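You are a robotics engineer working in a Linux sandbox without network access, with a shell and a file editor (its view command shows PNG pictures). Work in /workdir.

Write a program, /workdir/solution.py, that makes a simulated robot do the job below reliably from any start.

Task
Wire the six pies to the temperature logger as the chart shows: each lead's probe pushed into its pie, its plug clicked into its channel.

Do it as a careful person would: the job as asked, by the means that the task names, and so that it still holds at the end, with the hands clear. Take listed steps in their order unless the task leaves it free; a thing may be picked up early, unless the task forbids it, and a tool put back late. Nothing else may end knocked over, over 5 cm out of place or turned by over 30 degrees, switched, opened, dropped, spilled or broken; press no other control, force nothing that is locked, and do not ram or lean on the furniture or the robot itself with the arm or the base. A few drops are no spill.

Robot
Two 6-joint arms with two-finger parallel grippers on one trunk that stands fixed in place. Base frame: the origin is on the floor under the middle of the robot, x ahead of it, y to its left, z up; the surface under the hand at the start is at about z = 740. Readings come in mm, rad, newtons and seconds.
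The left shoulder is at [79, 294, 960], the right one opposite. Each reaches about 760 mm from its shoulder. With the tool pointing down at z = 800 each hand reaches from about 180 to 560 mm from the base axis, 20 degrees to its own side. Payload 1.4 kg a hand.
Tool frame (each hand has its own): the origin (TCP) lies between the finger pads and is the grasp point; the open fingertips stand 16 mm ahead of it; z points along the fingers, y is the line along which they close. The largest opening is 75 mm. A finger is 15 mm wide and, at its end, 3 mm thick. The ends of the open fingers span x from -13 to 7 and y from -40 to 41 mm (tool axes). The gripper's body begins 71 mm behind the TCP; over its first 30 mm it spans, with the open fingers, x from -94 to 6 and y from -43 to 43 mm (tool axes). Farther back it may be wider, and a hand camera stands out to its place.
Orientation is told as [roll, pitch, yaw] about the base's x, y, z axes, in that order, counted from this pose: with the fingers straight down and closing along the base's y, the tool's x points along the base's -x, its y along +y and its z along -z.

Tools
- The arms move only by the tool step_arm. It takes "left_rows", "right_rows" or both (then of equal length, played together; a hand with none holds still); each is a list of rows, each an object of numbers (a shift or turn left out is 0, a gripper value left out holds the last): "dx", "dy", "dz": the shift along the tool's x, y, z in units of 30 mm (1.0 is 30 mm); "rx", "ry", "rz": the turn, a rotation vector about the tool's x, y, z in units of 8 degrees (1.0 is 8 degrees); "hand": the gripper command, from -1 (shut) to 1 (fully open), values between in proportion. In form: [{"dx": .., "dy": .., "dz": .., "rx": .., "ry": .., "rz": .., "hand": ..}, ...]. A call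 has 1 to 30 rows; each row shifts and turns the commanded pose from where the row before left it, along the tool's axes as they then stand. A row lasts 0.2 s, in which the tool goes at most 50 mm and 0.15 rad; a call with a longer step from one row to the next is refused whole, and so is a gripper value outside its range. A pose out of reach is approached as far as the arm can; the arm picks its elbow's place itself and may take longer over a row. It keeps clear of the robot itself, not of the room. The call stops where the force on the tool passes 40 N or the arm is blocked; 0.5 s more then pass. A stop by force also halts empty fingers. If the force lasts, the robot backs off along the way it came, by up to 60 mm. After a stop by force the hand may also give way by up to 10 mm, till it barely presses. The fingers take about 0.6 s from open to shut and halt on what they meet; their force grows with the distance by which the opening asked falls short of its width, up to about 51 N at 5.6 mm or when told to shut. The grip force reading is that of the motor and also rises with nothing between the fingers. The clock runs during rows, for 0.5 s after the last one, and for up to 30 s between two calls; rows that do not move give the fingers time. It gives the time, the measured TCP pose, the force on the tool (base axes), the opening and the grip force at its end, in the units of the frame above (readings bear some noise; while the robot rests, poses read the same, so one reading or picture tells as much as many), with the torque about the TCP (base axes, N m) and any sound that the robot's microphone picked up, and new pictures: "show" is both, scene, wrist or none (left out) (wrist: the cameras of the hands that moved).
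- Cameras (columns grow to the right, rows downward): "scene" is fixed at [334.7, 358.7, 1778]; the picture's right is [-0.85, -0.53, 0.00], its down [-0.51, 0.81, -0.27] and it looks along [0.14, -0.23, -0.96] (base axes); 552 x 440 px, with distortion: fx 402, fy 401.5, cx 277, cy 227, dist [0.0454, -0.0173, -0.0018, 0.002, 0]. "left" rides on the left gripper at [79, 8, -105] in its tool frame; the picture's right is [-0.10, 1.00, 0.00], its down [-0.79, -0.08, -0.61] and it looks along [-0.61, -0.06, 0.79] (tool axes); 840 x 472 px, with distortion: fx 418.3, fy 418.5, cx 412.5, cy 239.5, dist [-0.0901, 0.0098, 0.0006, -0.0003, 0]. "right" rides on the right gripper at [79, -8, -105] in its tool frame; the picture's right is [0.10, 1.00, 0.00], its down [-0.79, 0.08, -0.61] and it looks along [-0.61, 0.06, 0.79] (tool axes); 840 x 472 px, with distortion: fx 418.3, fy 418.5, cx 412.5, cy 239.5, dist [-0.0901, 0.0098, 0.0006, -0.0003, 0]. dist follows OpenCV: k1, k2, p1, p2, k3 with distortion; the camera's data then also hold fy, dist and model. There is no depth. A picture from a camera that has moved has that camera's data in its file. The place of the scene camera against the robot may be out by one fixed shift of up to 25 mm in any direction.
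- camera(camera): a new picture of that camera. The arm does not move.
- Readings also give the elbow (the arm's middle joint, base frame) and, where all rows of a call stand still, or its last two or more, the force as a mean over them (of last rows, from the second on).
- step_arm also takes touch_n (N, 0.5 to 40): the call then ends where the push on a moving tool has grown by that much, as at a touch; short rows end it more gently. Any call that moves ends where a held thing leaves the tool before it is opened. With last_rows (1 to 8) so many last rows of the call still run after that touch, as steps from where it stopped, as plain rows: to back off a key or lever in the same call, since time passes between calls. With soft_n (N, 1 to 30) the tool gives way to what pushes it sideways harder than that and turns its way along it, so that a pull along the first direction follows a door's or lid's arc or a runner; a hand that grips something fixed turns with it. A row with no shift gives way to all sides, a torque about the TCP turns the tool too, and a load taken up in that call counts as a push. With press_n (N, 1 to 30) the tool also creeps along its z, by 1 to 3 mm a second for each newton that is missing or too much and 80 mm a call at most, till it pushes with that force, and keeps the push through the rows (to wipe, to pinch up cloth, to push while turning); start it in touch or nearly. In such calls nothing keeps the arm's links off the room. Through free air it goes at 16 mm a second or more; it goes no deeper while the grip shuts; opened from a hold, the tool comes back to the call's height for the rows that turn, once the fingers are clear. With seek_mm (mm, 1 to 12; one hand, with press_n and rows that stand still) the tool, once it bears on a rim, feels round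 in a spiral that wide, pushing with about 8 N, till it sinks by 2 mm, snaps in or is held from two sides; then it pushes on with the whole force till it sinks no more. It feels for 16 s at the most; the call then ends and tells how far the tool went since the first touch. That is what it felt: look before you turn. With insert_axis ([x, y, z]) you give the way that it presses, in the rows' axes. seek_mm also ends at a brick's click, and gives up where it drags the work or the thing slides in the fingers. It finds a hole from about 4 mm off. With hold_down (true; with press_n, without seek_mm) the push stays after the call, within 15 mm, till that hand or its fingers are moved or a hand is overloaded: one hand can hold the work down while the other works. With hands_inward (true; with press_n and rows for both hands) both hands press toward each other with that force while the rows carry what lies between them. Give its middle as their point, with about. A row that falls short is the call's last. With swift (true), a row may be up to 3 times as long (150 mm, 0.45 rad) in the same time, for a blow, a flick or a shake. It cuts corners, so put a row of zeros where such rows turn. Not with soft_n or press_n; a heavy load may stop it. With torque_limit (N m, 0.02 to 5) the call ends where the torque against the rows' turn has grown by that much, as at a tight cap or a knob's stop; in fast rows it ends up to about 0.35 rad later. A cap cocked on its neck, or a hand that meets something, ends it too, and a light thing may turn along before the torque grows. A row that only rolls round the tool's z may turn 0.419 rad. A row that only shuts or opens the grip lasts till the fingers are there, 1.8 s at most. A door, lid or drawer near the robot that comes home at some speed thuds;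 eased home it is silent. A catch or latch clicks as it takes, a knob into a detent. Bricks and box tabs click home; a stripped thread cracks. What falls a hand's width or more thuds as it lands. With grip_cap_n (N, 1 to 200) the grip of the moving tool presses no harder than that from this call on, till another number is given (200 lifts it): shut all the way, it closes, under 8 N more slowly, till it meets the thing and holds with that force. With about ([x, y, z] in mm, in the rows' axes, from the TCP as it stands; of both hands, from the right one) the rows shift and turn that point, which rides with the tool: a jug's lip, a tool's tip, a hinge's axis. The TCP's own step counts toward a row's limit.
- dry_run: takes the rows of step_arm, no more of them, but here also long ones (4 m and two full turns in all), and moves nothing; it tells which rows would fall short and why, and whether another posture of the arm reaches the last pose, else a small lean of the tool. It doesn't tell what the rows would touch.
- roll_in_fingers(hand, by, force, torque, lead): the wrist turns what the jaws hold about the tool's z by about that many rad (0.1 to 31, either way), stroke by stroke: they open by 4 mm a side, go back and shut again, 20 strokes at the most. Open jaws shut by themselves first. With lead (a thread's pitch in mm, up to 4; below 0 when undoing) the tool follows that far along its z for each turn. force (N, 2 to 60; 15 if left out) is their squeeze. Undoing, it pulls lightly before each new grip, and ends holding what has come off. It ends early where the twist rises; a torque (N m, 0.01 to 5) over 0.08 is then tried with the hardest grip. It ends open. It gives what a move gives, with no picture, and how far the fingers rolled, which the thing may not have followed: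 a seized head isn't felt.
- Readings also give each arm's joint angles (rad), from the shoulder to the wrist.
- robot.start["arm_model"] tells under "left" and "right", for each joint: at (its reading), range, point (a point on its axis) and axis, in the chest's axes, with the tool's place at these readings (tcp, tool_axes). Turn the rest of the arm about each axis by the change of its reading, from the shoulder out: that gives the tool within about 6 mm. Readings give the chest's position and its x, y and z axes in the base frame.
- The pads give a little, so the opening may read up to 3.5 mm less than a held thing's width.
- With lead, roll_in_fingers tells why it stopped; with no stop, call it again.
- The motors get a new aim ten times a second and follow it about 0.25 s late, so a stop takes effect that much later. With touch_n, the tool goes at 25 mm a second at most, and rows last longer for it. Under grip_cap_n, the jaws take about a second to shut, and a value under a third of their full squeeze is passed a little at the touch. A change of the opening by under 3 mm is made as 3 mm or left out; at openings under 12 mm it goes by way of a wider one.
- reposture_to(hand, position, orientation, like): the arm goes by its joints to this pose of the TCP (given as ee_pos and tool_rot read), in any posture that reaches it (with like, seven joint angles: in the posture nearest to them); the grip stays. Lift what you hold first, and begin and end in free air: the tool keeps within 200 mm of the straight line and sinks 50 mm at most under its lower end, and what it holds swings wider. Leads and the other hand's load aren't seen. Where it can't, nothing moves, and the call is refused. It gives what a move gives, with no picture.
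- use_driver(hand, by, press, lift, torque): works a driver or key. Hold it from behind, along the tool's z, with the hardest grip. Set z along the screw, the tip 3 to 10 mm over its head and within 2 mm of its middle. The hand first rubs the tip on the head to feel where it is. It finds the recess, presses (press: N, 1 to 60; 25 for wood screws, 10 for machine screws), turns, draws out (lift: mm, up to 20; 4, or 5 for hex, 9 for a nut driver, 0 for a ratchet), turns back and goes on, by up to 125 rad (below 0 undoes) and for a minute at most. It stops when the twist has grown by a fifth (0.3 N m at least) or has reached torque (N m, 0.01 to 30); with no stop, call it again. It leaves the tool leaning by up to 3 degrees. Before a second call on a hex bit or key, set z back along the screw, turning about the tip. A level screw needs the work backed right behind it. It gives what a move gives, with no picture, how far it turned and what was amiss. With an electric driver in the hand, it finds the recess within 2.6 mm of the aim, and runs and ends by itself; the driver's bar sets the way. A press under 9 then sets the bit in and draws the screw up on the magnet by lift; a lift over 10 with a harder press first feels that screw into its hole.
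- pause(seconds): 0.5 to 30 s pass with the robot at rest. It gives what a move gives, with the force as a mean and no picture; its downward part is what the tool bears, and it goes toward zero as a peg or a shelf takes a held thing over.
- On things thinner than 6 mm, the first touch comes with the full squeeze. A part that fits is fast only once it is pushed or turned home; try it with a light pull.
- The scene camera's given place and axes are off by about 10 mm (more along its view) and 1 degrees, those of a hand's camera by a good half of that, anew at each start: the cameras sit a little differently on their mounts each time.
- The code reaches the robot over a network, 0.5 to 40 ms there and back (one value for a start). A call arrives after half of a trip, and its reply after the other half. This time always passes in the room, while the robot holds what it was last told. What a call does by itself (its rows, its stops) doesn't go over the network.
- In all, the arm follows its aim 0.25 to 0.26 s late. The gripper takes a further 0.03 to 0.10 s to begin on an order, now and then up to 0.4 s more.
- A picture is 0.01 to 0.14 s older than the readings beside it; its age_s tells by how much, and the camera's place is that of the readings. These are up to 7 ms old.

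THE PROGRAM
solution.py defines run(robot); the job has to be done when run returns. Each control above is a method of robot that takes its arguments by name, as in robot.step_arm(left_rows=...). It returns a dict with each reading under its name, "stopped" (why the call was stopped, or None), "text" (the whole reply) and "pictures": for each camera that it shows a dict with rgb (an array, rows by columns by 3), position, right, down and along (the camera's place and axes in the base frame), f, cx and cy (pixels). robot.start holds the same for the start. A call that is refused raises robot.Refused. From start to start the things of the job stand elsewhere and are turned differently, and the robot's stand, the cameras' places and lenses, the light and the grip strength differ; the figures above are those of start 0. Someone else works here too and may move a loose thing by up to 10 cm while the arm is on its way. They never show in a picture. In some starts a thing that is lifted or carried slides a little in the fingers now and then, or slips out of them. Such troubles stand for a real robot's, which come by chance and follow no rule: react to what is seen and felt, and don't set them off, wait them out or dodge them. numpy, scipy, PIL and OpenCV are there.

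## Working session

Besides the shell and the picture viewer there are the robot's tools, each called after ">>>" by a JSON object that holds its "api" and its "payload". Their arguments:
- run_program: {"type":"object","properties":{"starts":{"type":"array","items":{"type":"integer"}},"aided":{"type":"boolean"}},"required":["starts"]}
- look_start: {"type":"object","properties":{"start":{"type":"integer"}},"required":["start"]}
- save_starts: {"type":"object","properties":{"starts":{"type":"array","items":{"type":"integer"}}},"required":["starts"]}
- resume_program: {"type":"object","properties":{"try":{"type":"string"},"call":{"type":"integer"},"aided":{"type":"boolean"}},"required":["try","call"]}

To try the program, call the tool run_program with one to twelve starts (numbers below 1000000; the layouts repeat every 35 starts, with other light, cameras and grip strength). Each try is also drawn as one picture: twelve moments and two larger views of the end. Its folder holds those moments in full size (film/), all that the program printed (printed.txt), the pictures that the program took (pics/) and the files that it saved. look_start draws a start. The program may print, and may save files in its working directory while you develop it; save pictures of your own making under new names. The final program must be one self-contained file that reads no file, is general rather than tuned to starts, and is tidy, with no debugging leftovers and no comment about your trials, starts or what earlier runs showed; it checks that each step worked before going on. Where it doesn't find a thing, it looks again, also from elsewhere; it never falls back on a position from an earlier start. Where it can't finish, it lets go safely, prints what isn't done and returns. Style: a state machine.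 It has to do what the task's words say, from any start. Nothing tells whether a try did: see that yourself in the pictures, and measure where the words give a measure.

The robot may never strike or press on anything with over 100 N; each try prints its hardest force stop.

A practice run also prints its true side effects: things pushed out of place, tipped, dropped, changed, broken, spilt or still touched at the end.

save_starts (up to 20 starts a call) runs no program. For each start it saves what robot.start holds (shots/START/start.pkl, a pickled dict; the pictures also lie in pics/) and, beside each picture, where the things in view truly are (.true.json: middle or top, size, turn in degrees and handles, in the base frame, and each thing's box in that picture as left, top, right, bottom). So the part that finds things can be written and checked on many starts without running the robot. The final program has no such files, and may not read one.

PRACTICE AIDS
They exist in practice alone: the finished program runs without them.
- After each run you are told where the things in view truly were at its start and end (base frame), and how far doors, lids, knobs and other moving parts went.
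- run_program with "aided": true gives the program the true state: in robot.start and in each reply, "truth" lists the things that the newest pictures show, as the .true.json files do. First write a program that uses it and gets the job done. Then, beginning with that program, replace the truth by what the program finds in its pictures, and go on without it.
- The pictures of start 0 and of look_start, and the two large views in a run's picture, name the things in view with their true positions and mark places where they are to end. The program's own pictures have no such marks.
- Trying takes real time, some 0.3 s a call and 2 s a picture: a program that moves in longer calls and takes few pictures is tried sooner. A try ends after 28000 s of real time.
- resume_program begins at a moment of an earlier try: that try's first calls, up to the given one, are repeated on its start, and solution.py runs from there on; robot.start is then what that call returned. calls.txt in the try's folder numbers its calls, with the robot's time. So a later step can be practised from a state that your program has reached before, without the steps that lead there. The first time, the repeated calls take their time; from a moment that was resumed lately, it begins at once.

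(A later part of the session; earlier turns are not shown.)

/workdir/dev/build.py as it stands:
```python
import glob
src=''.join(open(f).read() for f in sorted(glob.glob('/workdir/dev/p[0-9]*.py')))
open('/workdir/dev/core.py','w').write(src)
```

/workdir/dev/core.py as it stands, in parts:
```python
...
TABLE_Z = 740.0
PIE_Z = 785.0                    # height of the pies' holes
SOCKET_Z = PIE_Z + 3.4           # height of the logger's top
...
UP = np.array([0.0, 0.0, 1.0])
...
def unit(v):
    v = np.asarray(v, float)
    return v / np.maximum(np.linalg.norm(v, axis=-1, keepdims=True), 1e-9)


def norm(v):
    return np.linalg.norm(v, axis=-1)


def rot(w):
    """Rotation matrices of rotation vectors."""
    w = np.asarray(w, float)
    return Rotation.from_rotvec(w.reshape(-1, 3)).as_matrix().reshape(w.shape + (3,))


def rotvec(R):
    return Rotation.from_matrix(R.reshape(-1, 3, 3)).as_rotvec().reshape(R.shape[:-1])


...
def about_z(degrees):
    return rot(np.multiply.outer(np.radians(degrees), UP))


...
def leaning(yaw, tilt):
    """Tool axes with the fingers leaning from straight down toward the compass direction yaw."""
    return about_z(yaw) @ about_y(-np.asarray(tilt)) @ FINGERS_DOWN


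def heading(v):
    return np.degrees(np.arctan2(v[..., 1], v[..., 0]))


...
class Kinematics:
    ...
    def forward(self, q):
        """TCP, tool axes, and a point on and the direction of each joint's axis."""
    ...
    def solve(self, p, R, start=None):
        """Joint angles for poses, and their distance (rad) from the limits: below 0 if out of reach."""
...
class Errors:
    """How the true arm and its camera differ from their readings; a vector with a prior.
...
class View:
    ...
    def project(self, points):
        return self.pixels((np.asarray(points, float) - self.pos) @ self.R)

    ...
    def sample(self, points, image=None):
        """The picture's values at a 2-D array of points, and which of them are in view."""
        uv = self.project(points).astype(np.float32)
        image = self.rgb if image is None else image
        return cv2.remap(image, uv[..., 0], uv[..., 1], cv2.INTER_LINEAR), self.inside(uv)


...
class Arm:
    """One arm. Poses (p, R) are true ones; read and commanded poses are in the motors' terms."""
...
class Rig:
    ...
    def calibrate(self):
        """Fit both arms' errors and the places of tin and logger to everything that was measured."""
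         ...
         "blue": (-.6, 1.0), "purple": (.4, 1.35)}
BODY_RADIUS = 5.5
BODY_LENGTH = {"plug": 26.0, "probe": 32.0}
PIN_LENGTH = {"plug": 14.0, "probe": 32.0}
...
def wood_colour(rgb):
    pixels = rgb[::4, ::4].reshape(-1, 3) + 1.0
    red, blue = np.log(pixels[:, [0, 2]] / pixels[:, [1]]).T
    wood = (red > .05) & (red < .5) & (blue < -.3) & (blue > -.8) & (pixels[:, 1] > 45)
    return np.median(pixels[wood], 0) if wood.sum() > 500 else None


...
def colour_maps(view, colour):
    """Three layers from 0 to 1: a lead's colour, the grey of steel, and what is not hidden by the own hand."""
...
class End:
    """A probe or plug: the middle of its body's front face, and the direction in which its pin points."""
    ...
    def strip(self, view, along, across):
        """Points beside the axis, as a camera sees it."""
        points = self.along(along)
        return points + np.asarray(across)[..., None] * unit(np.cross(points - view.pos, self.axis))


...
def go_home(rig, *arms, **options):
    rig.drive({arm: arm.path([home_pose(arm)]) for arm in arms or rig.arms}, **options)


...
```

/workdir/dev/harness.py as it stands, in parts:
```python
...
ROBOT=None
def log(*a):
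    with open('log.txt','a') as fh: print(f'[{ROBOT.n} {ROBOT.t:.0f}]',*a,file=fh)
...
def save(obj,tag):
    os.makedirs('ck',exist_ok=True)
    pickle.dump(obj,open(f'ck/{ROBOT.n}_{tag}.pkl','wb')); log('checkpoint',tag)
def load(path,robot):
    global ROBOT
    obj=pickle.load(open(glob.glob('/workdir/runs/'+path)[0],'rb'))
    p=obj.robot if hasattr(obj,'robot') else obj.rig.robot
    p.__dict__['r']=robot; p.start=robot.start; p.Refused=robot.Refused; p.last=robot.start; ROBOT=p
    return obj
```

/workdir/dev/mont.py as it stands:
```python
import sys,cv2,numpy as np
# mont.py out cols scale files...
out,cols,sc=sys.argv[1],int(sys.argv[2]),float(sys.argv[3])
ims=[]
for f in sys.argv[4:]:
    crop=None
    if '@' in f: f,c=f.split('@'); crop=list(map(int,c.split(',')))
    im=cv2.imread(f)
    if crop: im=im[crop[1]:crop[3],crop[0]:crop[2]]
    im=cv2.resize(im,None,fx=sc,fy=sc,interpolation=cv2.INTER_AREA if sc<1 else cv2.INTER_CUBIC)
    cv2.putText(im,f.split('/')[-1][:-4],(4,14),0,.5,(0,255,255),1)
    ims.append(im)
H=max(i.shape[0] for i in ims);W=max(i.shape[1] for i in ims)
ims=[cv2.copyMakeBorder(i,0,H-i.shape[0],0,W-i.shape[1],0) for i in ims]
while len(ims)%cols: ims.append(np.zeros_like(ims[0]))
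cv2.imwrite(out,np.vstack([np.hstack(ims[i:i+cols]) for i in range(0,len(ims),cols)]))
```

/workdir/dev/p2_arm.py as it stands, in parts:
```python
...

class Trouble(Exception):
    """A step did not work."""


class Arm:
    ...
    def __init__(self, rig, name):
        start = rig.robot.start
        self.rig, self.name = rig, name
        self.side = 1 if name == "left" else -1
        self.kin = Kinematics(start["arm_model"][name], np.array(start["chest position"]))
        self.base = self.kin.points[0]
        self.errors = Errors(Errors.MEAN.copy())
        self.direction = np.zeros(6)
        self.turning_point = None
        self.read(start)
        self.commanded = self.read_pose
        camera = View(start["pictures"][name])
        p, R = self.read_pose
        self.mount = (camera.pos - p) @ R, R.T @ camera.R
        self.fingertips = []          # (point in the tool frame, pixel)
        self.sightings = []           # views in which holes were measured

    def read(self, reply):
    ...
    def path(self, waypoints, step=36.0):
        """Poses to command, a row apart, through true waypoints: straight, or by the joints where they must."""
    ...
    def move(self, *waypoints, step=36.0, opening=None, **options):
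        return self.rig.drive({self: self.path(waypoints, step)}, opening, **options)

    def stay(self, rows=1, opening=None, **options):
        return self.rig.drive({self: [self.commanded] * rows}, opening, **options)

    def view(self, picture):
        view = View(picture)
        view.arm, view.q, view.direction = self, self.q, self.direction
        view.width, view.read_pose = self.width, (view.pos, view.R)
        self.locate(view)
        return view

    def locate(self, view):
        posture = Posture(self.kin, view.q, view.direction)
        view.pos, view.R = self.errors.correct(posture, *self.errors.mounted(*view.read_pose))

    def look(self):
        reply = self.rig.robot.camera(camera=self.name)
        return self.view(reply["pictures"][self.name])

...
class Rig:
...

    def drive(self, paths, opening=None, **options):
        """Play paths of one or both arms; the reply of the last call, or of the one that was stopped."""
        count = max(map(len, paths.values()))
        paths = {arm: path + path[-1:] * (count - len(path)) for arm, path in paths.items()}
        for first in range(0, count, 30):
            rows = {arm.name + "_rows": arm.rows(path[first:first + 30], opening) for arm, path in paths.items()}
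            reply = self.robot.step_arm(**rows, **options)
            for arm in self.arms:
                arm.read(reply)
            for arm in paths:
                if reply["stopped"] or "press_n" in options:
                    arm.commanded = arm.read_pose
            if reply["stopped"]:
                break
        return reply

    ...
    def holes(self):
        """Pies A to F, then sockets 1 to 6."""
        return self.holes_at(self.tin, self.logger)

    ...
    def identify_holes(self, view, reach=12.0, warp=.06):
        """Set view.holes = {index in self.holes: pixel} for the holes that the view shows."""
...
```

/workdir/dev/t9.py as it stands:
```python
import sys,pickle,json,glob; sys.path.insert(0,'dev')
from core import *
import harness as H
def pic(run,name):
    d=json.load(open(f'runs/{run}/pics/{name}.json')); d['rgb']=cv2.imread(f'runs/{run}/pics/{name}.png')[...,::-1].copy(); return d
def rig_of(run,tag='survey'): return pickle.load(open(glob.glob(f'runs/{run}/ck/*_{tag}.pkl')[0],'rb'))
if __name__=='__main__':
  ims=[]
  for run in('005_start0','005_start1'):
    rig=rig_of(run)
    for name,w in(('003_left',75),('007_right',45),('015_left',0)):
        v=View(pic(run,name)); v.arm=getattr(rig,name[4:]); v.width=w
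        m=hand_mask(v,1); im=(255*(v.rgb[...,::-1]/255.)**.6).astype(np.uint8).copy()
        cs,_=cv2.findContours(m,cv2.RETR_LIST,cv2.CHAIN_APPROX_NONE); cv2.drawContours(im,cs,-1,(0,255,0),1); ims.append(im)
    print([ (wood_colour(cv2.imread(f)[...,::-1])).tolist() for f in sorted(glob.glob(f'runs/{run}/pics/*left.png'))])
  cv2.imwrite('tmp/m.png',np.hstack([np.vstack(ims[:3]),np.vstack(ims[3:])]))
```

```bash
cd /workdir
python3 - <<'E'
s=open('dev/p2_arm.py').read()
s=s.replace('''    def drive(self, paths, opening=None, **options):''','''    def drive(self, paths, opening=None, contact=False, **options):''')
s=s.replace('''                if reply["stopped"] or "press_n" in options:
''','''                (p, R), (aim_p, aim_R) = arm.read_pose, arm.commanded
                astray = norm(p - aim_p) > 6 or norm(rotvec(R.T @ aim_R)) > .035
                if reply["stopped"] or astray and not contact:
''')
s=s.replace('''        self.locate(view)
        return view
''','''        view.wood = self.wood
        self.locate(view)
        return view
''')
s=s.replace('''        self.fingertips = []  ''','''        self.wood = wood_colour(camera.rgb)
        self.fingertips = []  ''')
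open('dev/p2_arm.py','w').write(s)
E
cat > dev/p3b_held.py <<'E'


# ---------------------------------------------------------------- an end in the fingers

def outline_of(kind, bulge):
    """Points (along, across) of an end's outline with their outward directions and weights."""
    length, pin, r = BODY_LENGTH[kind], PIN_LENGTH[kind], BODY_RADIUS
    half = [(s, r, 0, 1, 1) for s in np.arange(2 - length, 0, 2.0)]
    half += [(bulge * np.sqrt(1 - (t / r) ** 2), t, 1, 0, 2) for t in (2.6, 3.4, 4.2)]
    half += [(-length - bulge * .6, 4.4, -1, 0, 1.5), (-length - 6, 2.9, 0, 1, 1), (-length - 10, 2.4, 0, 1, 1)]
    half += [(s, 1.6, 0, 1, .6) for s in np.arange(bulge + 1.5, pin - 3, 2.0)] + [(pin - .3, .3, 1, 0, .7)]
    return np.vstack([half, np.array(half) * [1, -1, 1, -1, 1]])


def fit_outline(view, maps, guess, reach, swing):
    """Shift (up to reach) and turn (up to swing degrees) an end across the line of sight till its outline fits.

    Returns the end and the fit's quality from 0 to 1."""
    sight = unit(guess.front - view.pos)
    across = unit(np.cross(sight, guess.axis))
    along = np.cross(across, sight)
    scale = guess.axis @ along
    outline = outline_of(guess.kind, BODY_RADIUS * abs(guess.axis @ sight) / scale)
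    shade = cv2.GaussianBlur(np.log(view.rgb.astype(np.float32) + 12), (0, 0), .7)
    image = np.dstack([shade, maps[..., 0]])

    def quality(x, gap):
        front = guess.front + x[:, [0]] * along + x[:, [1]] * across
        axis = rot(np.radians(x[:, [2]]) * sight) @ guess.axis
        points = front[:, None] + outline[:, [0]] * axis[:, None]
        sideways = unit(np.cross(points - view.pos, axis[:, None]))
        points = points + outline[:, [1]] * sideways
        outward = outline[:, [2]] * axis[:, None] / scale + outline[:, [3]] * sideways
        inner, outer = (view.sample(points + sign * gap * outward, image)[0] for sign in (-1, 1))
        shown, seen = view.sample(points, maps[..., 2].copy())
        edge = np.tanh(norm(inner[..., :3] - outer[..., :3]) / .8)
        painted = np.abs(outline[:, 1]) > 2
        value = np.where(painted, .5 * edge * (.4 + .6 * inner[..., 3]) + .5 * (inner[..., 3] - outer[..., 3]), edge)
        weight = outline[:, 4] * shown * seen
        return np.sum(value * weight, 1) / (.5 * weight.sum(1) + .4 * outline[:, 4].sum())

    best, span = np.zeros(3), np.array([reach[0], reach[1], swing], float)
    for step in (1.0, .4, .15):
        ticks = [np.arange(-n, n + 1) * size for size, n in zip(step * np.array([1, 1, 3]),
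                                                                 np.ceil(span / step / [1, 1, 3]))]
        trials = best + np.array(list(itertools.product(*ticks)))
        scores = quality(trials, max(step, .6))
        best, span = trials[scores.argmax()], 1.3 * step * np.array([1, 1, 3])
    front = guess.front + best[0] * along + best[1] * across
    return End(guess.kind, front, rot(np.radians(best[2]) * sight) @ guess.axis), scores.max()
E
mv dev/p3b_held.py dev/p3z_held.py; python3 dev/build.py
cat >> dev/harness.py <<'E'
def draw(view,ends,name=None,crop=None,sc=2,pts=()):
    import cv2, core
    im=(255*(view.rgb[...,::-1]/255.)**.7).astype(np.uint8)
    im=cv2.resize(im,None,fx=sc,fy=sc,interpolation=cv2.INTER_CUBIC)
    P=lambda p:tuple(np.round((view.project(p)+.5)*sc*8-4).astype(int).tolist())
    for e,col in zip(ends,[(0,255,255),(255,0,255),(255,255,0),(0,0,255)]*3):
        L=core.BODY_LENGTH[e.kind]
        for s,t in [(0,5.5),(0,-5.5),(-L,5.5),(-L,-5.5),(-L/2,5.5),(-L/2,-5.5),(0,0),(core.PIN_LENGTH[e.kind],0)]:
            cv2.circle(im,P(e.strip(view,np.array(float(s)),np.array(float(t)))),12,col,-1,cv2.LINE_AA,3)
    for p in pts: cv2.circle(im,P(p),12,(0,255,0),-1,cv2.LINE_AA,3)
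    if crop:
        c=(view.project(ends[0].front if len(ends) else pts[0])*sc).astype(int); h=crop*sc
        im=cv2.copyMakeBorder(im,h,h,h,h,0); c=np.clip(c,0,np.array(view.rgb.shape[1::-1])*sc); im=im[c[1]:c[1]+2*h,c[0]:c[0]+2*h]
    if name: os.makedirs('dbg',exist_ok=True); cv2.imwrite(f'dbg/{ROBOT.n:04d}_{name}.png',im)
    return im
E
cat > dev/t14.py <<'E'
import sys,time; sys.path.insert(0,'dev')
from t9 import *
run='007_start1'; rig=rig_of(run,'piv'); G,T=rig.arms
for a,n in((G,'133_left'),(T,'132_right')): a.wood=wood_colour(pic('005_start1','003_left' if a is G else '004_right')['rgb'])
vg=G.view(pic(run,'133_left')); vt=T.view(pic(run,'132_right'))
p,R=G.pose
b=np.radians(35); u=np.array([np.sin(b),0,np.cos(b)]); g=End('plug',p+R@([-2,0,12]+17*u),R@u)
ims=[]
for v in (vt,vg):
    m=colour_maps(v,'green'); 
    if v is vg: m[...,2]=1
    t=time.time(); e,q=fit_outline(v,m,g,(7,7) if v is vt else (7,3),21 if v is vt else 6); print(q,time.time()-t,(e.front-p)@R,np.round(e.axis@R*100))
    if v is vt:
        # onto mid-plane
        def onp(x): r=x-v.pos; return v.pos+r*((p-v.pos)@R[:,1])/(r@R[:,1])
        f=onp(e.front); g2=End('plug',f,unit(onp(e.tip)-f)); print((f-p)@R,np.degrees(np.arctan2(*(g2.axis@R)[[0,2]])))
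    ims.append(H.draw(v,[e,g],crop=100,sc=3))
    g=g2
cv2.imwrite('tmp/m.png',np.hstack(ims))
E
python3 dev/t14.py
```

```text
0.5744560408625033 0.08937573432922363 [ 6.4 -1.8 20.1] [66. -8. 75.]
[ 7.3 -0.  19.2] 44.45971441134754
0.7152413501660402 0.03583407402038574 [ 9.4  0.  20.4] [70. -3. 71.]
```

View /workdir/tmp/m.png

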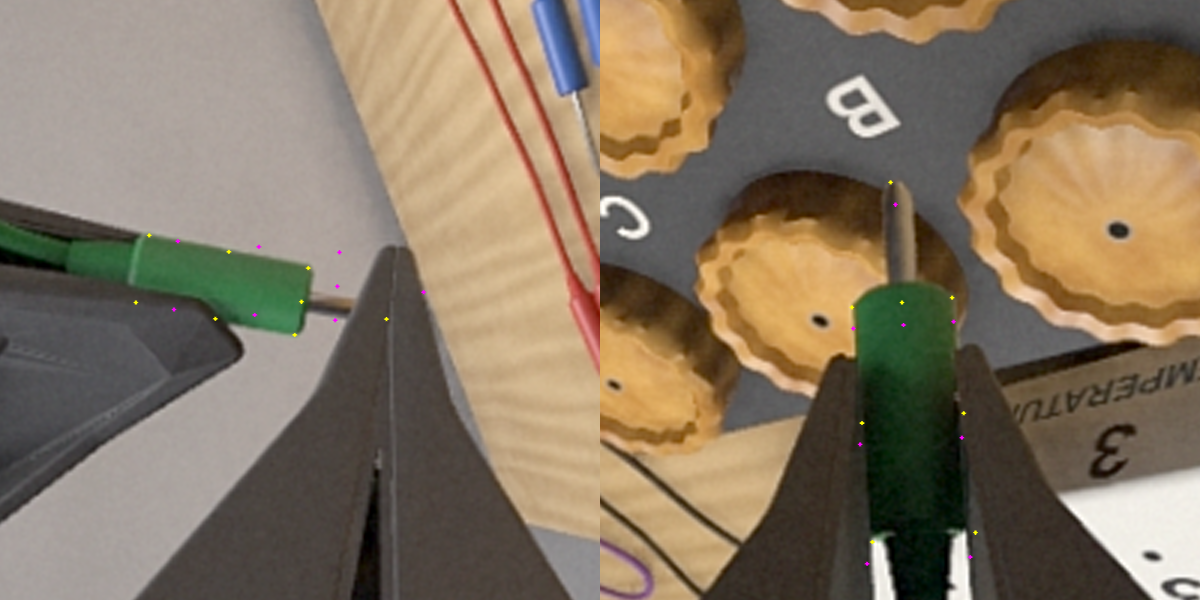

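```bash
cd /workdir; cat >> dev/p2_arm.py <<'E'
E
python3 - <<'E'
s=open('/workdir/dev/p2_arm.py').read()
s=s.replace('''    def stay(self, rows=1''','''    def settle(self, p, R, tolerance=.5, rounds=3):
        """Bring the tool close to a true pose nearby, against the joints' friction."""
        for _ in range(rounds):
            now_p, now_R = self.pose
            if norm(now_p - p) < tolerance:
                return
            goal_p, goal_R = self.read_pose[0] + p - now_p, R @ now_R.T @ self.read_pose[1]
            q = self.kin.solve(*self.read_pose, self.q)[0]
            aim = self.kin.solve(*self.commanded, q)[0]
            error = self.kin.solve(goal_p, goal_R, q)[0] - q
            wanted = error + STICKING * np.sign(error)
            aim = np.where(np.abs(error) > .0005, q + wanted, aim)
            self.rig.drive({self: [self.kin.forward(aim)[:2]] * 2}, contact=True)

    def pressing(self, p, R, force, point):
        """The pose to command so that the tool stays at the read pose (p, R) and pushes with a force at a point."""
        q = self.kin.solve(p, R, self.q)[0]
        _, _, points, axes = self.kin.forward(q)
        torque = np.cross(axes, (point - points) / 1000) @ force
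        return self.kin.forward(q + torque / STIFFNESS)[:2]

    def stay(self, rows=1''')
s=s.replace('''class Trouble(Exception):''','''STIFFNESS = np.array([80.0, 80, 80, 12, 10, 10])                 # of the joints, N m/rad
STICKING = np.radians([.22, .33, .18, .25, .2, .25])              # how far each joint trails its aim


class Trouble(Exception):''')
open('/workdir/dev/p2_arm.py','w').write(s)
E
python3 dev/build.py; cat > solution.py <<'E'
import sys; sys.path.insert(0,'/workdir/dev')
from core import *
import harness as H, time, pickle
def run(robot):
    rig=H.load('007_start1/ck/*_piv.pkl',robot)
    G,T=rig.arms
    for a in rig.arms: a.wood=np.array([165.,128,82])
    T.commanded=T.read_pose
    p,R=T.pose; T.move((p-70*R[:,2],R)); go_home(rig,T)
    b=np.radians(44.5); held=End('plug',np.array([9.4,0,20.4]),np.array([np.sin(b),0,np.cos(b)]))
    hole=rig.holes[6]; R=leaning(heading(hole-G.base),44.5)
    def pose(h,off=0): return hole+off+UP*h-R@held.tip,R
    G.move(pose(80)); G.move(pose(15))
    off=np.zeros(3)
    for h in (15,6,3):
        G.settle(*pose(h,off)); H.log('settled',G.pose[0]-pose(h,off)[0])
        v=G.look(); p0,R0=v.pos,v.R
        hs=rig.identify_holes(v); 
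        seen=p0+R0@((hole-v.pos)@v.R); off=seen-hole
        pg,Rg=G.pose
        H.log(list(hs),off,norm(v.project(rig.holes[list(hs)])-np.array(list(hs.values()))))
        v.pos,v.R=p0,R0
        H.draw(v,[End('plug',pg+Rg@held.front,Rg@held.axis)],'hover',pts=[seen])
    G.settle(*pose(2,off)); H.log('settled',G.pose[0]-pose(2,off)[0])
    G.held=held; G.off=off
    H.save(rig,'hover')
    p0,R0=G.read_pose; t0=G.pose[0]+G.pose[1]@held.tip
    c0=G.commanded
    for d,f in((4,2),(6,4),(8,8),(10,12),(12,16),(14,20),(14,25),(14,30)):
        p,Rr=G.read_pose; sunk=p0[2]-p[2]
        c=G.pressing(p0-UP*min(d,sunk+4),R0,-UP*f,p0+R0@held.tip)
        r=rig.drive({G:[c]*3},contact=True)
        H.log(d,f,G.pose[0]+G.pose[1]@held.tip-hole-off,np.degrees(rotvec(G.read_pose[1]@R0.T)),G.force,G.torque*10,[l for l in r['text'].split('\n') if not l.startswith(('left','right','chest','t:'))])
        G.look()
        if r['stopped']: break
    H.save(rig,'pushed')
E
true
```

```text
(no output)
```

>>> {"api": "resume_program", "payload": {"try": "007_start1", "call": 115}}

```text
start 1: the program ran to its end; ended at 125 s after 33 calls; force stops 0; side effects: lg green lead plug is still touched; lg green lead is still touched; picture: runs/009_start1/film.png
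truly, at the start (base frame, mm): red lead middle [410.0, 470.0, 743.0]; red probe middle [275.0, 465.0, 746.0], turned -80.0 degrees; red plug middle [288.0, 429.0, 746.0], turned -80.0 degrees; blue lead middle [503.0, 339.0, 744.0]; blue probe middle [375.0, 387.0, 746.0], turned -102.0 degrees; blue plug middle [378.0, 345.0, 746.0], turned -106.0 degrees; green lead middle [436.0, 317.0, 743.0]; green probe middle [303.0, 304.0, 746.0], turned -76.0 degrees; green plug middle [317.0, 269.0, 746.0], turned -76.0 degrees; black lead middle [473.0, -164.0, 743.0]; black probe middle [342.0, -135.0, 746.0], turned -94.0 degrees; black plug middle [345.0, -173.0, 746.0], turned -94.0 degrees; white lead middle [365.0, -208.0, 743.0]; white probe middle [238.0, -164.0, 746.0], turned -101.0 degrees; white plug middle [237.0, -203.0, 746.0], turned -101.0 degrees; purple lead middle [431.0, -257.0, 744.0]
truly, at the end (base frame, mm): red lead middle [410.0, 470.0, 743.0]; red probe middle [275.0, 465.0, 746.0], turned -80.0 degrees; red plug middle [288.0, 429.0, 746.0], turned -80.0 degrees; blue lead middle [503.0, 335.0, 743.0]; blue probe middle [375.0, 387.0, 746.0], turned -102.0 degrees; blue plug middle [378.0, 341.0, 746.0], turned -110.0 degrees; green lead middle [500.0, 213.0, 787.0]; green probe middle [342.0, 294.0, 746.0], turned 64.0 degrees; green plug middle [479.0, 158.0, 821.0], turned -125.0 degrees; black lead middle [473.0, -164.0, 743.0]; black probe middle [342.0, -135.0, 746.0], turned -94.0 degrees; black plug middle [345.0, -173.0, 746.0], turned -94.0 degrees; white lead middle [365.0, -208.0, 743.0]; white probe middle [238.0, -164.0, 746.0], turned -101.0 degrees; white plug middle [237.0, -203.0, 746.0], turned -101.0 degrees; purple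 lead middle [431.0, -257.0, 744.0]
```

```bash
cd /workdir; R=runs/009_start1; cat $R/log.txt | cut -c1-260; grep -v camera $R/trace.txt | cut -c1-120 ; python3 dev/mont.py tmp/m.png 2 .55 $R/dbg/*; python3 dev/mont.py tmp/m2.png 4 1.5 $(ls $R/pics/*.png | grep -v scene | tail -8 | sed 's/$/@270,60,570,300/')
```

```text
[122 109] settled [-0.5  1.  -0.8]
[123 109] [np.int64(6), np.int64(7), np.int64(8), np.int64(9), np.int64(10), np.int64(11)] [1.2 3.7 3.4] [0.  0.  0.1 0.  0.1 0. ]
[126 112] settled [-0.9  0.8 -0.5]
[127 112] [np.int64(6), np.int64(7), np.int64(8), np.int64(9), np.int64(10), np.int64(11)] [0.3 2.4 3.4] [0.  0.  0.1 0.  0.  0. ]
[130 115] settled [-0.3  1.3 -0.6]
[131 115] [np.int64(6), np.int64(7), np.int64(8), np.int64(9), np.int64(10), np.int64(11)] [0.5 3.1 3.6] [0.1 0.1 0.1 0.  0.1 0.1]
[132 116] settled [0.1 0.3 0.3]
[132 116] checkpoint hover
[133 117] 4 2 [-0.3  0.1  1.3] [-0.1  0.  -0. ] [-1.1  0.3  5.7] [ 0.2  1.1 -0.2] []
[135 118] 6 4 [-1.  -0.5  0.5] [-0.1  0.  -0.1] [-2.3  0.8  9.1] [ 0.2  1.4 -0.2] []
[137 119] 8 8 [-1.6 -0.7 -0.8] [-0.   0.2 -0.2] [-2.9  1.6 11.6] [ 0.4  1.  -0.5] []
[139 120] 10 12 [-2.2 -0.6 -2.2] [-0.2  0.2 -0.2] [-3.8  0.5 17. ] [ 0.6  0.5 -0.3] []
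[141 122] 12 16 [-3.8 -0.1 -4.4] [-0.2  0.3 -0.3] [-3.7  1.2 19.9] [0.2 0.4 0.1] []
[143 123] 14 20 [ -7.9   0.9 -11. ] [ 0.2  1.3 -0.4] [-3.6  0.6 24.1] [-0.2 -0.1  0. ] []
[145 124] 14 25 [ -8.7   0.5 -12.8] [ 0.2  1.4 -0.6] [-3.7  0.8 27.5] [-0.5 -0.8  0.1] []
[147 125] 14 30 [ -9.7   0.3 -14.3] [ 0.2  1.6 -0.7] [-2.8  0.8 31.9] [-1.  -1.5 -0.1] []
[148 125] checkpoint pushed
116 99.3 step_arm {'right_rows': 2} [260.8, 48.9, 910.0] F[2.1, 3.1, -2.5] w0.0 g42.5
117 103.6 step_arm {'right_rows': 19} [263.0, -362.9, 956.8] F[-4.0, 2.0, -1.7] w0.0 g42.6
118 105.3 step_arm {'left_rows': 6} [459.9, 155.1, 922.6] F[-4.3, 2.1, -0.6] w10.4 g54.9
119 106.2 step_arm {'left_rows': 2} [462.2, 152.8, 858.7] F[-0.5, -0.8, 1.3] w10.4 g54.8
120 107.1 step_arm {'left_rows': 2} [460.9, 152.1, 855.7] F[-0.6, 1.0, 0.3] w10.4 g55.0
121 108.0 step_arm {'left_rows': 2} [460.9, 152.2, 854.9] F[-0.7, 0.4, 1.2] w10.4 g54.7
122 109.0 step_arm {'left_rows': 2} [462.0, 153.3, 855.6] F[0.9, 0.1, 0.1] w10.4 g54.8
124 110.0 step_arm {'left_rows': 2} [462.9, 157.3, 850.4] F[0.7, -0.5, 0.6] w10.4 g55.1
125 110.9 step_arm {'left_rows': 2} [461.4, 157.6, 848.7] F[-1.7, 0.3, -0.2] w10.4 g55.8
126 111.8 step_arm {'left_rows': 2} [463.4, 157.8, 850.0] F[-0.8, 0.0, -1.0] w10.4 g54.6
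128 112.9 step_arm {'left_rows': 2} [461.9, 155.3, 847.5] F[0.3, -0.1, 1.2] w10.4 g54.6
129 113.8 step_arm {'left_rows': 2} [463.2, 154.3, 848.1] F[0.0, 0.4, -0.3] w10.4 g55.1
130 114.7 step_arm {'left_rows': 2} [462.6, 156.5, 846.7] F[0.2, 0.5, 0.6] w10.4 g54.7
132 115.8 step_arm {'left_rows': 2} [463.1, 156.1, 846.8] F[-1.7, -0.2, 0.3] w10.4 g55.0
133 116.9 step_arm {'left_rows': 3} [463.0, 156.3, 845.8] F[-1.1, 0.3, 5.7] w10.4 g54.9
135 118.0 step_arm {'left_rows': 3} [462.3, 155.7, 845.0] F[-2.3, 0.8, 9.1] w10.4 g55.1
137 119.2 step_arm {'left_rows': 3} [461.6, 155.1, 843.6] F[-2.9, 1.6, 11.6] w10.4 g55.4
139 120.3 step_arm {'left_rows': 3} [461.0, 155.3, 842.1] F[-3.8, 0.5, 17.0] w10.4 g55.3
141 121.5 step_arm {'left_rows': 3} [459.5, 155.9, 839.8] F[-3.7, 1.2, 19.9] w10.4 g54.7
143 122.6 step_arm {'left_rows': 3} [455.9, 156.6, 832.9] F[-3.6, 0.6, 24.1] w10.4 g55.2
145 123.8 step_arm {'left_rows': 3} [455.1, 156.3, 830.9] F[-3.7, 0.8, 27.5] w10.4 g55.1
147 124.9 step_arm {'left_rows': 3} [454.2, 156.1, 829.4] F[-2.8, 0.8, 31.9] w10.4 g55.0
```

View /workdir/tmp/m.png

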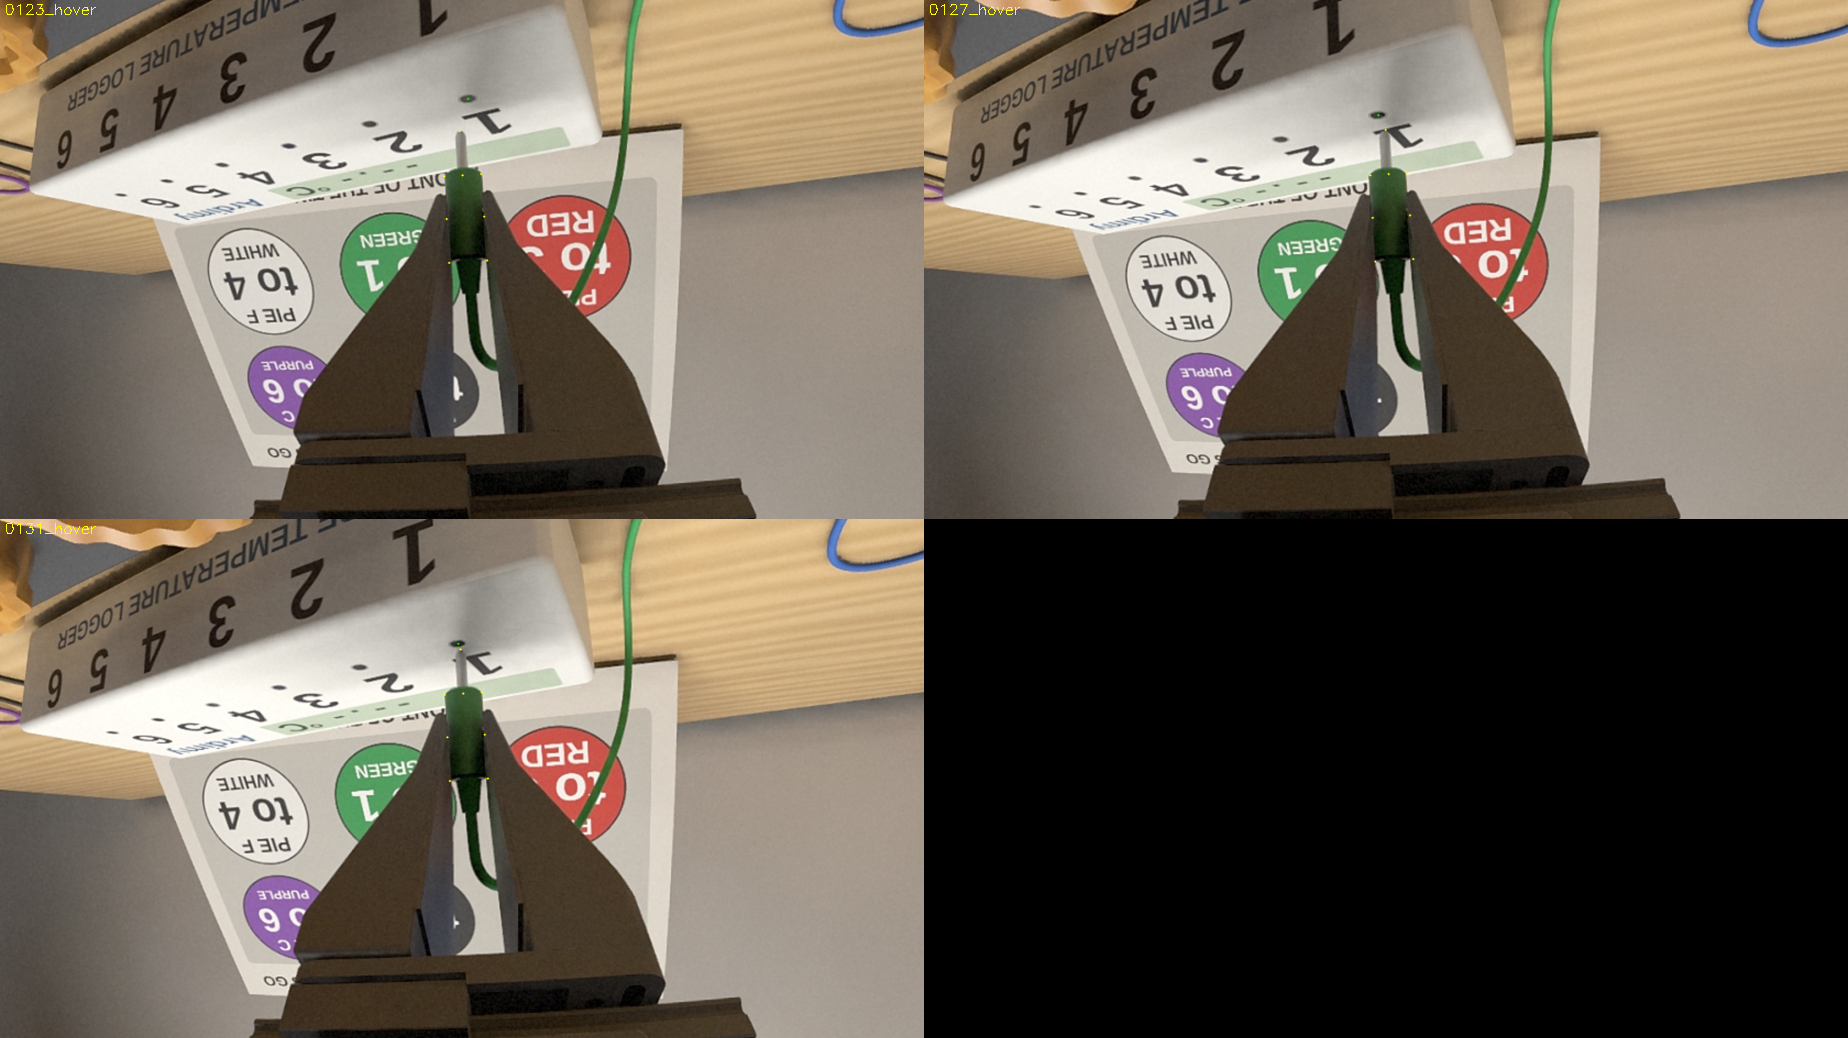

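View /workdir/tmp/m2.png

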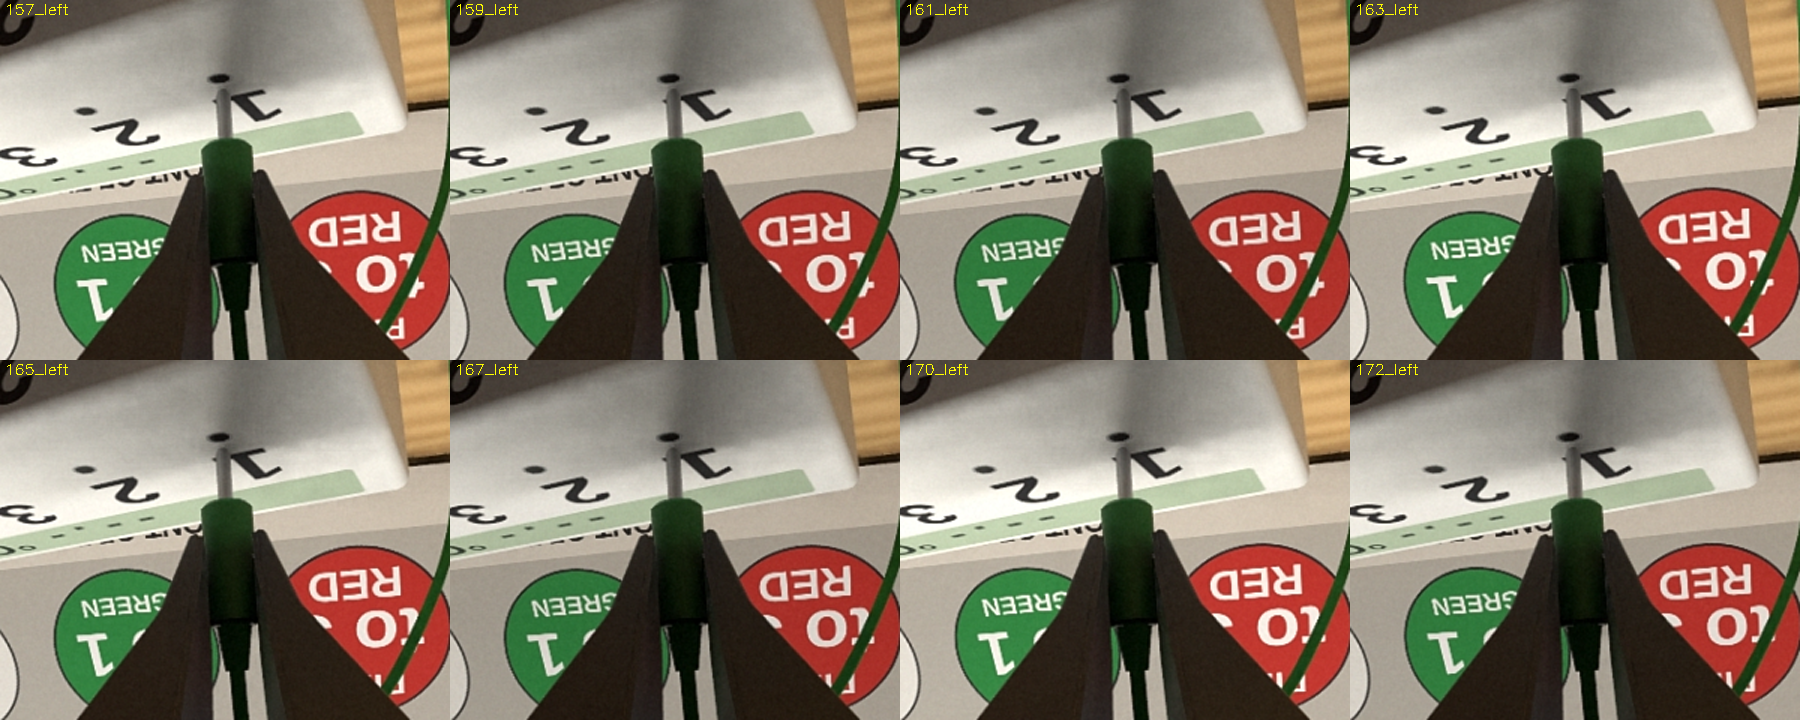

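```bash
cd /workdir
sed -i 's/^PIE_Z = 785.0 /PIE_Z = 791.6 /' dev/p1_geom.py; python3 dev/build.py; cat > dev/t15.py <<'E'
import sys,time; sys.path.insert(0,'dev')
from t9 import *
import core
run='007_start1'
for pz,sp,pp in((785,36,82),(791.6,36,82),(791.6,35,82*35/36),(791.6,37,82*37/36),(791.6,35,82),(791.6,36,80)):
    core.PIE_Z=pz; core.SOCKET_Z=pz+3.4
    core.PIE_GRID=pp * np.array([[x, y, 0] for x in (.5, -.5) for y in (1, 0, -1)]); core.SOCKET_ROW=sp * np.array([[0, 2.5 - i, 0] for i in range(6)])
    for r2 in ('005_start0',run):
        rig=rig_of(r2,'piv' if r2==run else 'survey'); rig.calibrate(); G,T=rig.arms
        res=np.concatenate([norm(v.project(rig.holes[list(v.holes)])-np.array(list(v.holes.values()))) for a in rig.arms for v in a.sightings])
        print(pz,sp,round(pp,1),r2,'rms %.2f'%np.sqrt(np.mean(res**2)),'prior',[round(float(np.sum(((a.errors.values-Errors.MEAN)/Errors.SPREAD)**2)),1) for a in rig.arms],rig.tin,G.errors.values[:3])
    for a,n in((G,'133_left'),(T,'132_right')): a.wood=wood_colour(pic('005_start1','003_left' if a is G else '004_right')['rgb'])
    vg=G.view(pic(run,'133_left')); vt=T.view(pic(run,'132_right'))
    p,R=G.pose
    b=np.radians(35); u=np.array([np.sin(b),0,np.cos(b)]); g=End('plug',p+R@([-2,0,12]+17*u),R@u)
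    v=vt; e,q=fit_outline(v,colour_maps(v,'green'),g,(9,9),21)
    def onp(x): r=x-v.pos; return v.pos+r*((p-v.pos)@R[:,1])/(r@R[:,1])
    f=onp(e.front); g2=End('plug',f,unit(onp(e.tip)-f)); print('   ',(f-p)@R,np.degrees(np.arctan2(*(g2.axis@R)[[0,2]])).round(1),'dist',norm(f-vg.pos).round(1))
E
python3 dev/t15.py
```

```text
785 36 82 005_start0 rms 0.40 prior [23.7, 28.2] [434.9  92.1  -3.7] [ 5.3 -2.9 11.8]
785 36 82 007_start1 rms 0.45 prior [36.4, 24.4] [318.2  70.2  -1.2] [-3.3  3.9  5.3]
    [ 7.3  0.  19.2] 44.5 dist 139.2
791.6 36 82 005_start0 rms 0.40 prior [23.9, 27.1] [434.1  91.1  -3.8] [ 5.3 -2.7 11.9]
791.6 36 82 007_start1 rms 0.42 prior [28.4, 19.7] [318.2  69.2  -1.3] [-3.3  4.   5.3]
    [ 7.5  0.  21.8] 44.8 dist 141.4
791.6 35 79.7 005_start0 rms 0.50 prior [42.6, 37.8] [427.2  94.3  -3.3] [ 4.5 -4.2 12.2]
791.6 35 79.7 007_start1 rms 0.50 prior [31.0, 22.6] [313.3  69.2  -1.3] [-4.   2.1  5.9]
    [ 4.9 -0.  19.8] 44.0 dist 140.0
791.6 37 84.3 005_start0 rms 0.68 prior [34.8, 38.1] [440.3  88.7  -4.2] [ 6.  -1.3 11.6]
791.6 37 84.3 007_start1 rms 0.76 prior [53.8, 42.5] [322.6  69.3  -1.3] [-2.7  5.8  4.6]
    [10.  -0.  23.4] 44.9 dist 142.7
791.6 35 82 005_start0 rms 1.10 prior [30.2, 33.4] [428.9  90.3  -3.8] [ 5.4 -3.3 11.9]
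791.6 35 82 007_start1 rms 1.13 prior [30.4, 22.3] [314.4  68.3  -1.3] [-3.3  3.4  5.6]
    [ 6.9  0.  19. ] 43.8 dist 138.8
791.6 36 80 005_start0 rms 1.06 prior [51.8, 44.8] [431.   96.8  -3.1] [ 4.3 -3.5 12.1]
791.6 36 80 007_start1 rms 1.04 prior [45.0, 32.2] [316.4  70.   -1.4] [-3.8  3.   5.5]
    [ 5.8 -0.  20.8] 44.1 dist 141.0
```

```bash
cd /workdir; cat > dev/t16.py <<'E'
import sys,time; sys.path.insert(0,'dev')
from t9 import *
rig=rig_of('009_start1','hover'); rig.calibrate(); G,T=rig.arms
ims=[]
for run,n in(('009_start1','157_left'),('007_start1','133_left'),('006_start1','099_left'),('006_start1','103_left')):
    v=G.view(pic(run,n)); cp,cR=G.camera_mount; v.pos,v.R=cp,cR; v.width=10.4   # tool frame
    g=G.held if run!='006_start1' else End('plug',np.array([13.,0,12]),np.array([1.,0,0]))
    m=colour_maps(v,'green'); m[...,2]=1
    e,q=fit_outline(v,m,g,(7,3),6); print(q,e.front,e.axis*100,norm(e.front-cp))
    al,ac=np.arange(-42,20,.1),np.arange(-9,9.01,.1)
    im,_=v.sample(e.strip(v,al[:,None],ac[None]))
    im=(255*(im[::-1,:,::-1]/255.)**.6).astype(np.uint8).copy()
    for t in(-5.5,0,5.5): im[::6,int(round(90+t*10))]=(0,255,255)
    for s in(14,0,-26): im[int(round(199-s*10)),::6]=(0,255,255)
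    ims.append(im)
cv2.imwrite('tmp/m.png',cv2.resize(np.hstack(ims),None,fx=1.5,fy=1.5))
E
python3 dev/t16.py
```

```text
0.6909852541858824 [ 9.4  0.  20.4] [70.1 -2.  71.3] 139.19986858187622
0.7153007386395515 [ 9.3 -0.  20.3] [70.1 -2.7 71.2] 139.19994940089458
0.7558057928001869 [12.  -0.1 11.5] [100.   0.   0.] 130.09237560378807
0.8760729385666085 [11.8 -0.1 11.4] [100.    0.5   0. ] 130.09482576273768
```

View /workdir/tmp/m.png

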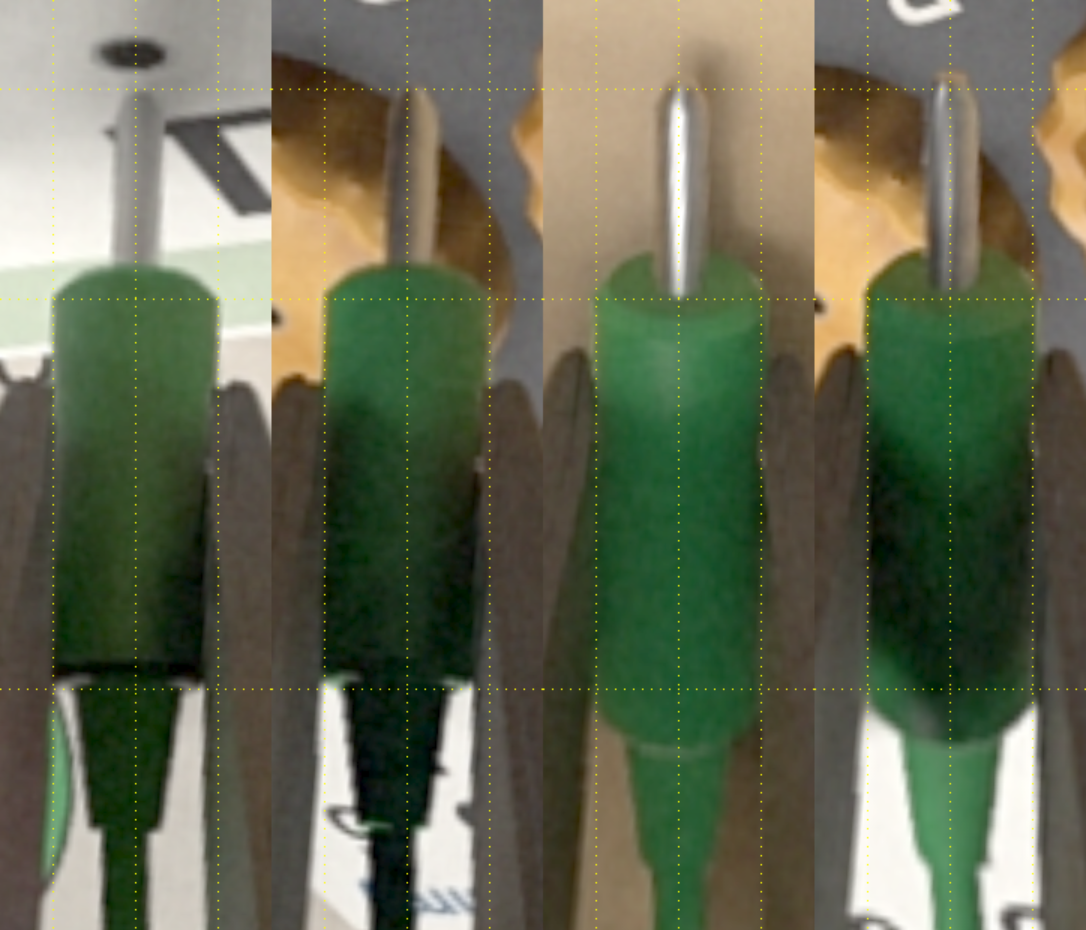

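```bash
cd /workdir
sed -i 's/^BODY_RADIUS = 5.5/BODY_RADIUS = 5.75/; s/^BODY_LENGTH = .*/BODY_LENGTH = {"plug": 27.0, "probe": 34.0}/; s/^PIN_LENGTH = .*/PIN_LENGTH = {"plug": 15.0, "probe": 32.0}/' dev/p3_ends.py; python3 dev/build.py; cat > solution.py <<'E'
import sys; sys.path.insert(0,'/workdir/dev')
from core import *
import harness as H, time, pickle
def extra(r): return [l for l in r['text'].split('\n') if not l.startswith(('left','right','chest','t:','stops so'))]
def run(robot):
    rig=H.load('009_start1/ck/*_hover.pkl',robot)
    G,T=rig.arms; rig.calibrate()
    b=np.radians(44.5); held=End('plug',np.array([6.0,0,26.3]),np.array([np.sin(b),0,np.cos(b)]))
    hole=rig.holes[6]; R=leaning(heading(hole-G.base),44.5); fwd=about_z(heading(hole-G.base))
    def measure(tag):
        v=G.look(); p0,R0=v.pos,v.R
        hs=rig.identify_holes(v)
        cp,cR=G.camera_mount
        Rg=v.R@cR.T; pg=v.pos-Rg@cp
        e=End('plug',pg+Rg@held.front,Rg@held.axis)
        H.draw(v,[e],tag,crop=70,sc=3,pts=[hole])
        d=e.tip-hole
        H.log(tag,len(hs),'tip',d@fwd,'lean',np.degrees(e.axis@fwd)[:2],'read tip',(G.pose[0]+G.pose[1]@held.tip-hole)@fwd,'F',G.force@fwd)
        return d
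    def goto(rel):
        for k in range(3):
            d=measure('aim')
            if norm((d-fwd@rel)[:2])<.6 and abs(d[2]-rel[2])<1.5: break
            p,Rg=G.pose; tip=p+Rg@held.tip+fwd@rel-d
            G.settle(tip-R@held.tip,R,rounds=1)
    p,Rg=G.pose; G.move((p+UP*6-5*fwd[:,0],Rg))
    for rel in ([0,3,2],[0,2,2],[0,1,2],[0,0,2]):
        goto(np.array(rel,float))
        p0,R0=G.read_pose; start=G.pose
        for d,f in((4,2),(6,4)):
            r=rig.drive({G:[G.pressing(p0-UP*d,R0,-UP*f,p0+R0@held.tip)]*3},contact=True); H.log(extra(r))
            o=measure('push')
        if o[2]<-2: break
        G.move((start[0]+UP*3,start[1]))
    H.save(rig,'entered')
    for d,f in((10,6),(14,10),(16,14),(16,18),(16,22),(16,26)):
        r=rig.drive({G:[G.pressing(p0-UP*d,R0,-UP*f,p0+R0@held.tip)]*3},contact=True); H.log(extra(r))
        o=measure('push')
        if r['stopped'] or o[2]<-14: break
    H.save(rig,'pushed')
E
true
```

```text
(no output)
```

>>> {"api": "resume_program", "payload": {"try": "009_start1", "call": 132}}

```text
start 1: the program ran to its end; ended at 133 s after 30 calls; force stops 0; side effects: lg green lead plug is still touched; lg green lead is still touched; lg green lead plug does not stay where it was left; picture: runs/010_start1/film.png
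truly, at the start (base frame, mm): red lead middle [410.0, 470.0, 743.0]; red probe middle [275.0, 465.0, 746.0], turned -80.0 degrees; red plug middle [288.0, 429.0, 746.0], turned -80.0 degrees; blue lead middle [503.0, 339.0, 744.0]; blue probe middle [375.0, 387.0, 746.0], turned -102.0 degrees; blue plug middle [378.0, 345.0, 746.0], turned -106.0 degrees; green lead middle [436.0, 317.0, 743.0]; green probe middle [303.0, 304.0, 746.0], turned -76.0 degrees; green plug middle [317.0, 269.0, 746.0], turned -76.0 degrees; black lead middle [473.0, -164.0, 743.0]; black probe middle [342.0, -135.0, 746.0], turned -94.0 degrees; black plug middle [345.0, -173.0, 746.0], turned -94.0 degrees; white lead middle [365.0, -208.0, 743.0]; white probe middle [238.0, -164.0, 746.0], turned -101.0 degrees; white plug middle [237.0, -203.0, 746.0], turned -101.0 degrees; purple lead middle [431.0, -257.0, 744.0]
truly, at the end (base frame, mm): red lead middle [410.0, 470.0, 743.0]; red probe middle [275.0, 465.0, 746.0], turned -80.0 degrees; red plug middle [288.0, 429.0, 746.0], turned -80.0 degrees; blue lead middle [503.0, 335.0, 743.0]; blue probe middle [375.0, 387.0, 746.0], turned -102.0 degrees; blue plug middle [378.0, 341.0, 746.0], turned -110.0 degrees; green lead middle [499.0, 214.0, 785.0]; green probe middle [343.0, 295.0, 746.0], turned 64.0 degrees; green plug middle [472.0, 161.0, 811.0], turned -125.0 degrees; black lead middle [473.0, -164.0, 743.0]; black probe middle [342.0, -135.0, 746.0], turned -94.0 degrees; black plug middle [345.0, -173.0, 746.0], turned -94.0 degrees; white lead middle [365.0, -208.0, 743.0]; white probe middle [238.0, -164.0, 746.0], turned -101.0 degrees; white plug middle [237.0, -203.0, 746.0], turned -101.0 degrees; purple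 lead middle [431.0, -257.0, 744.0]
```

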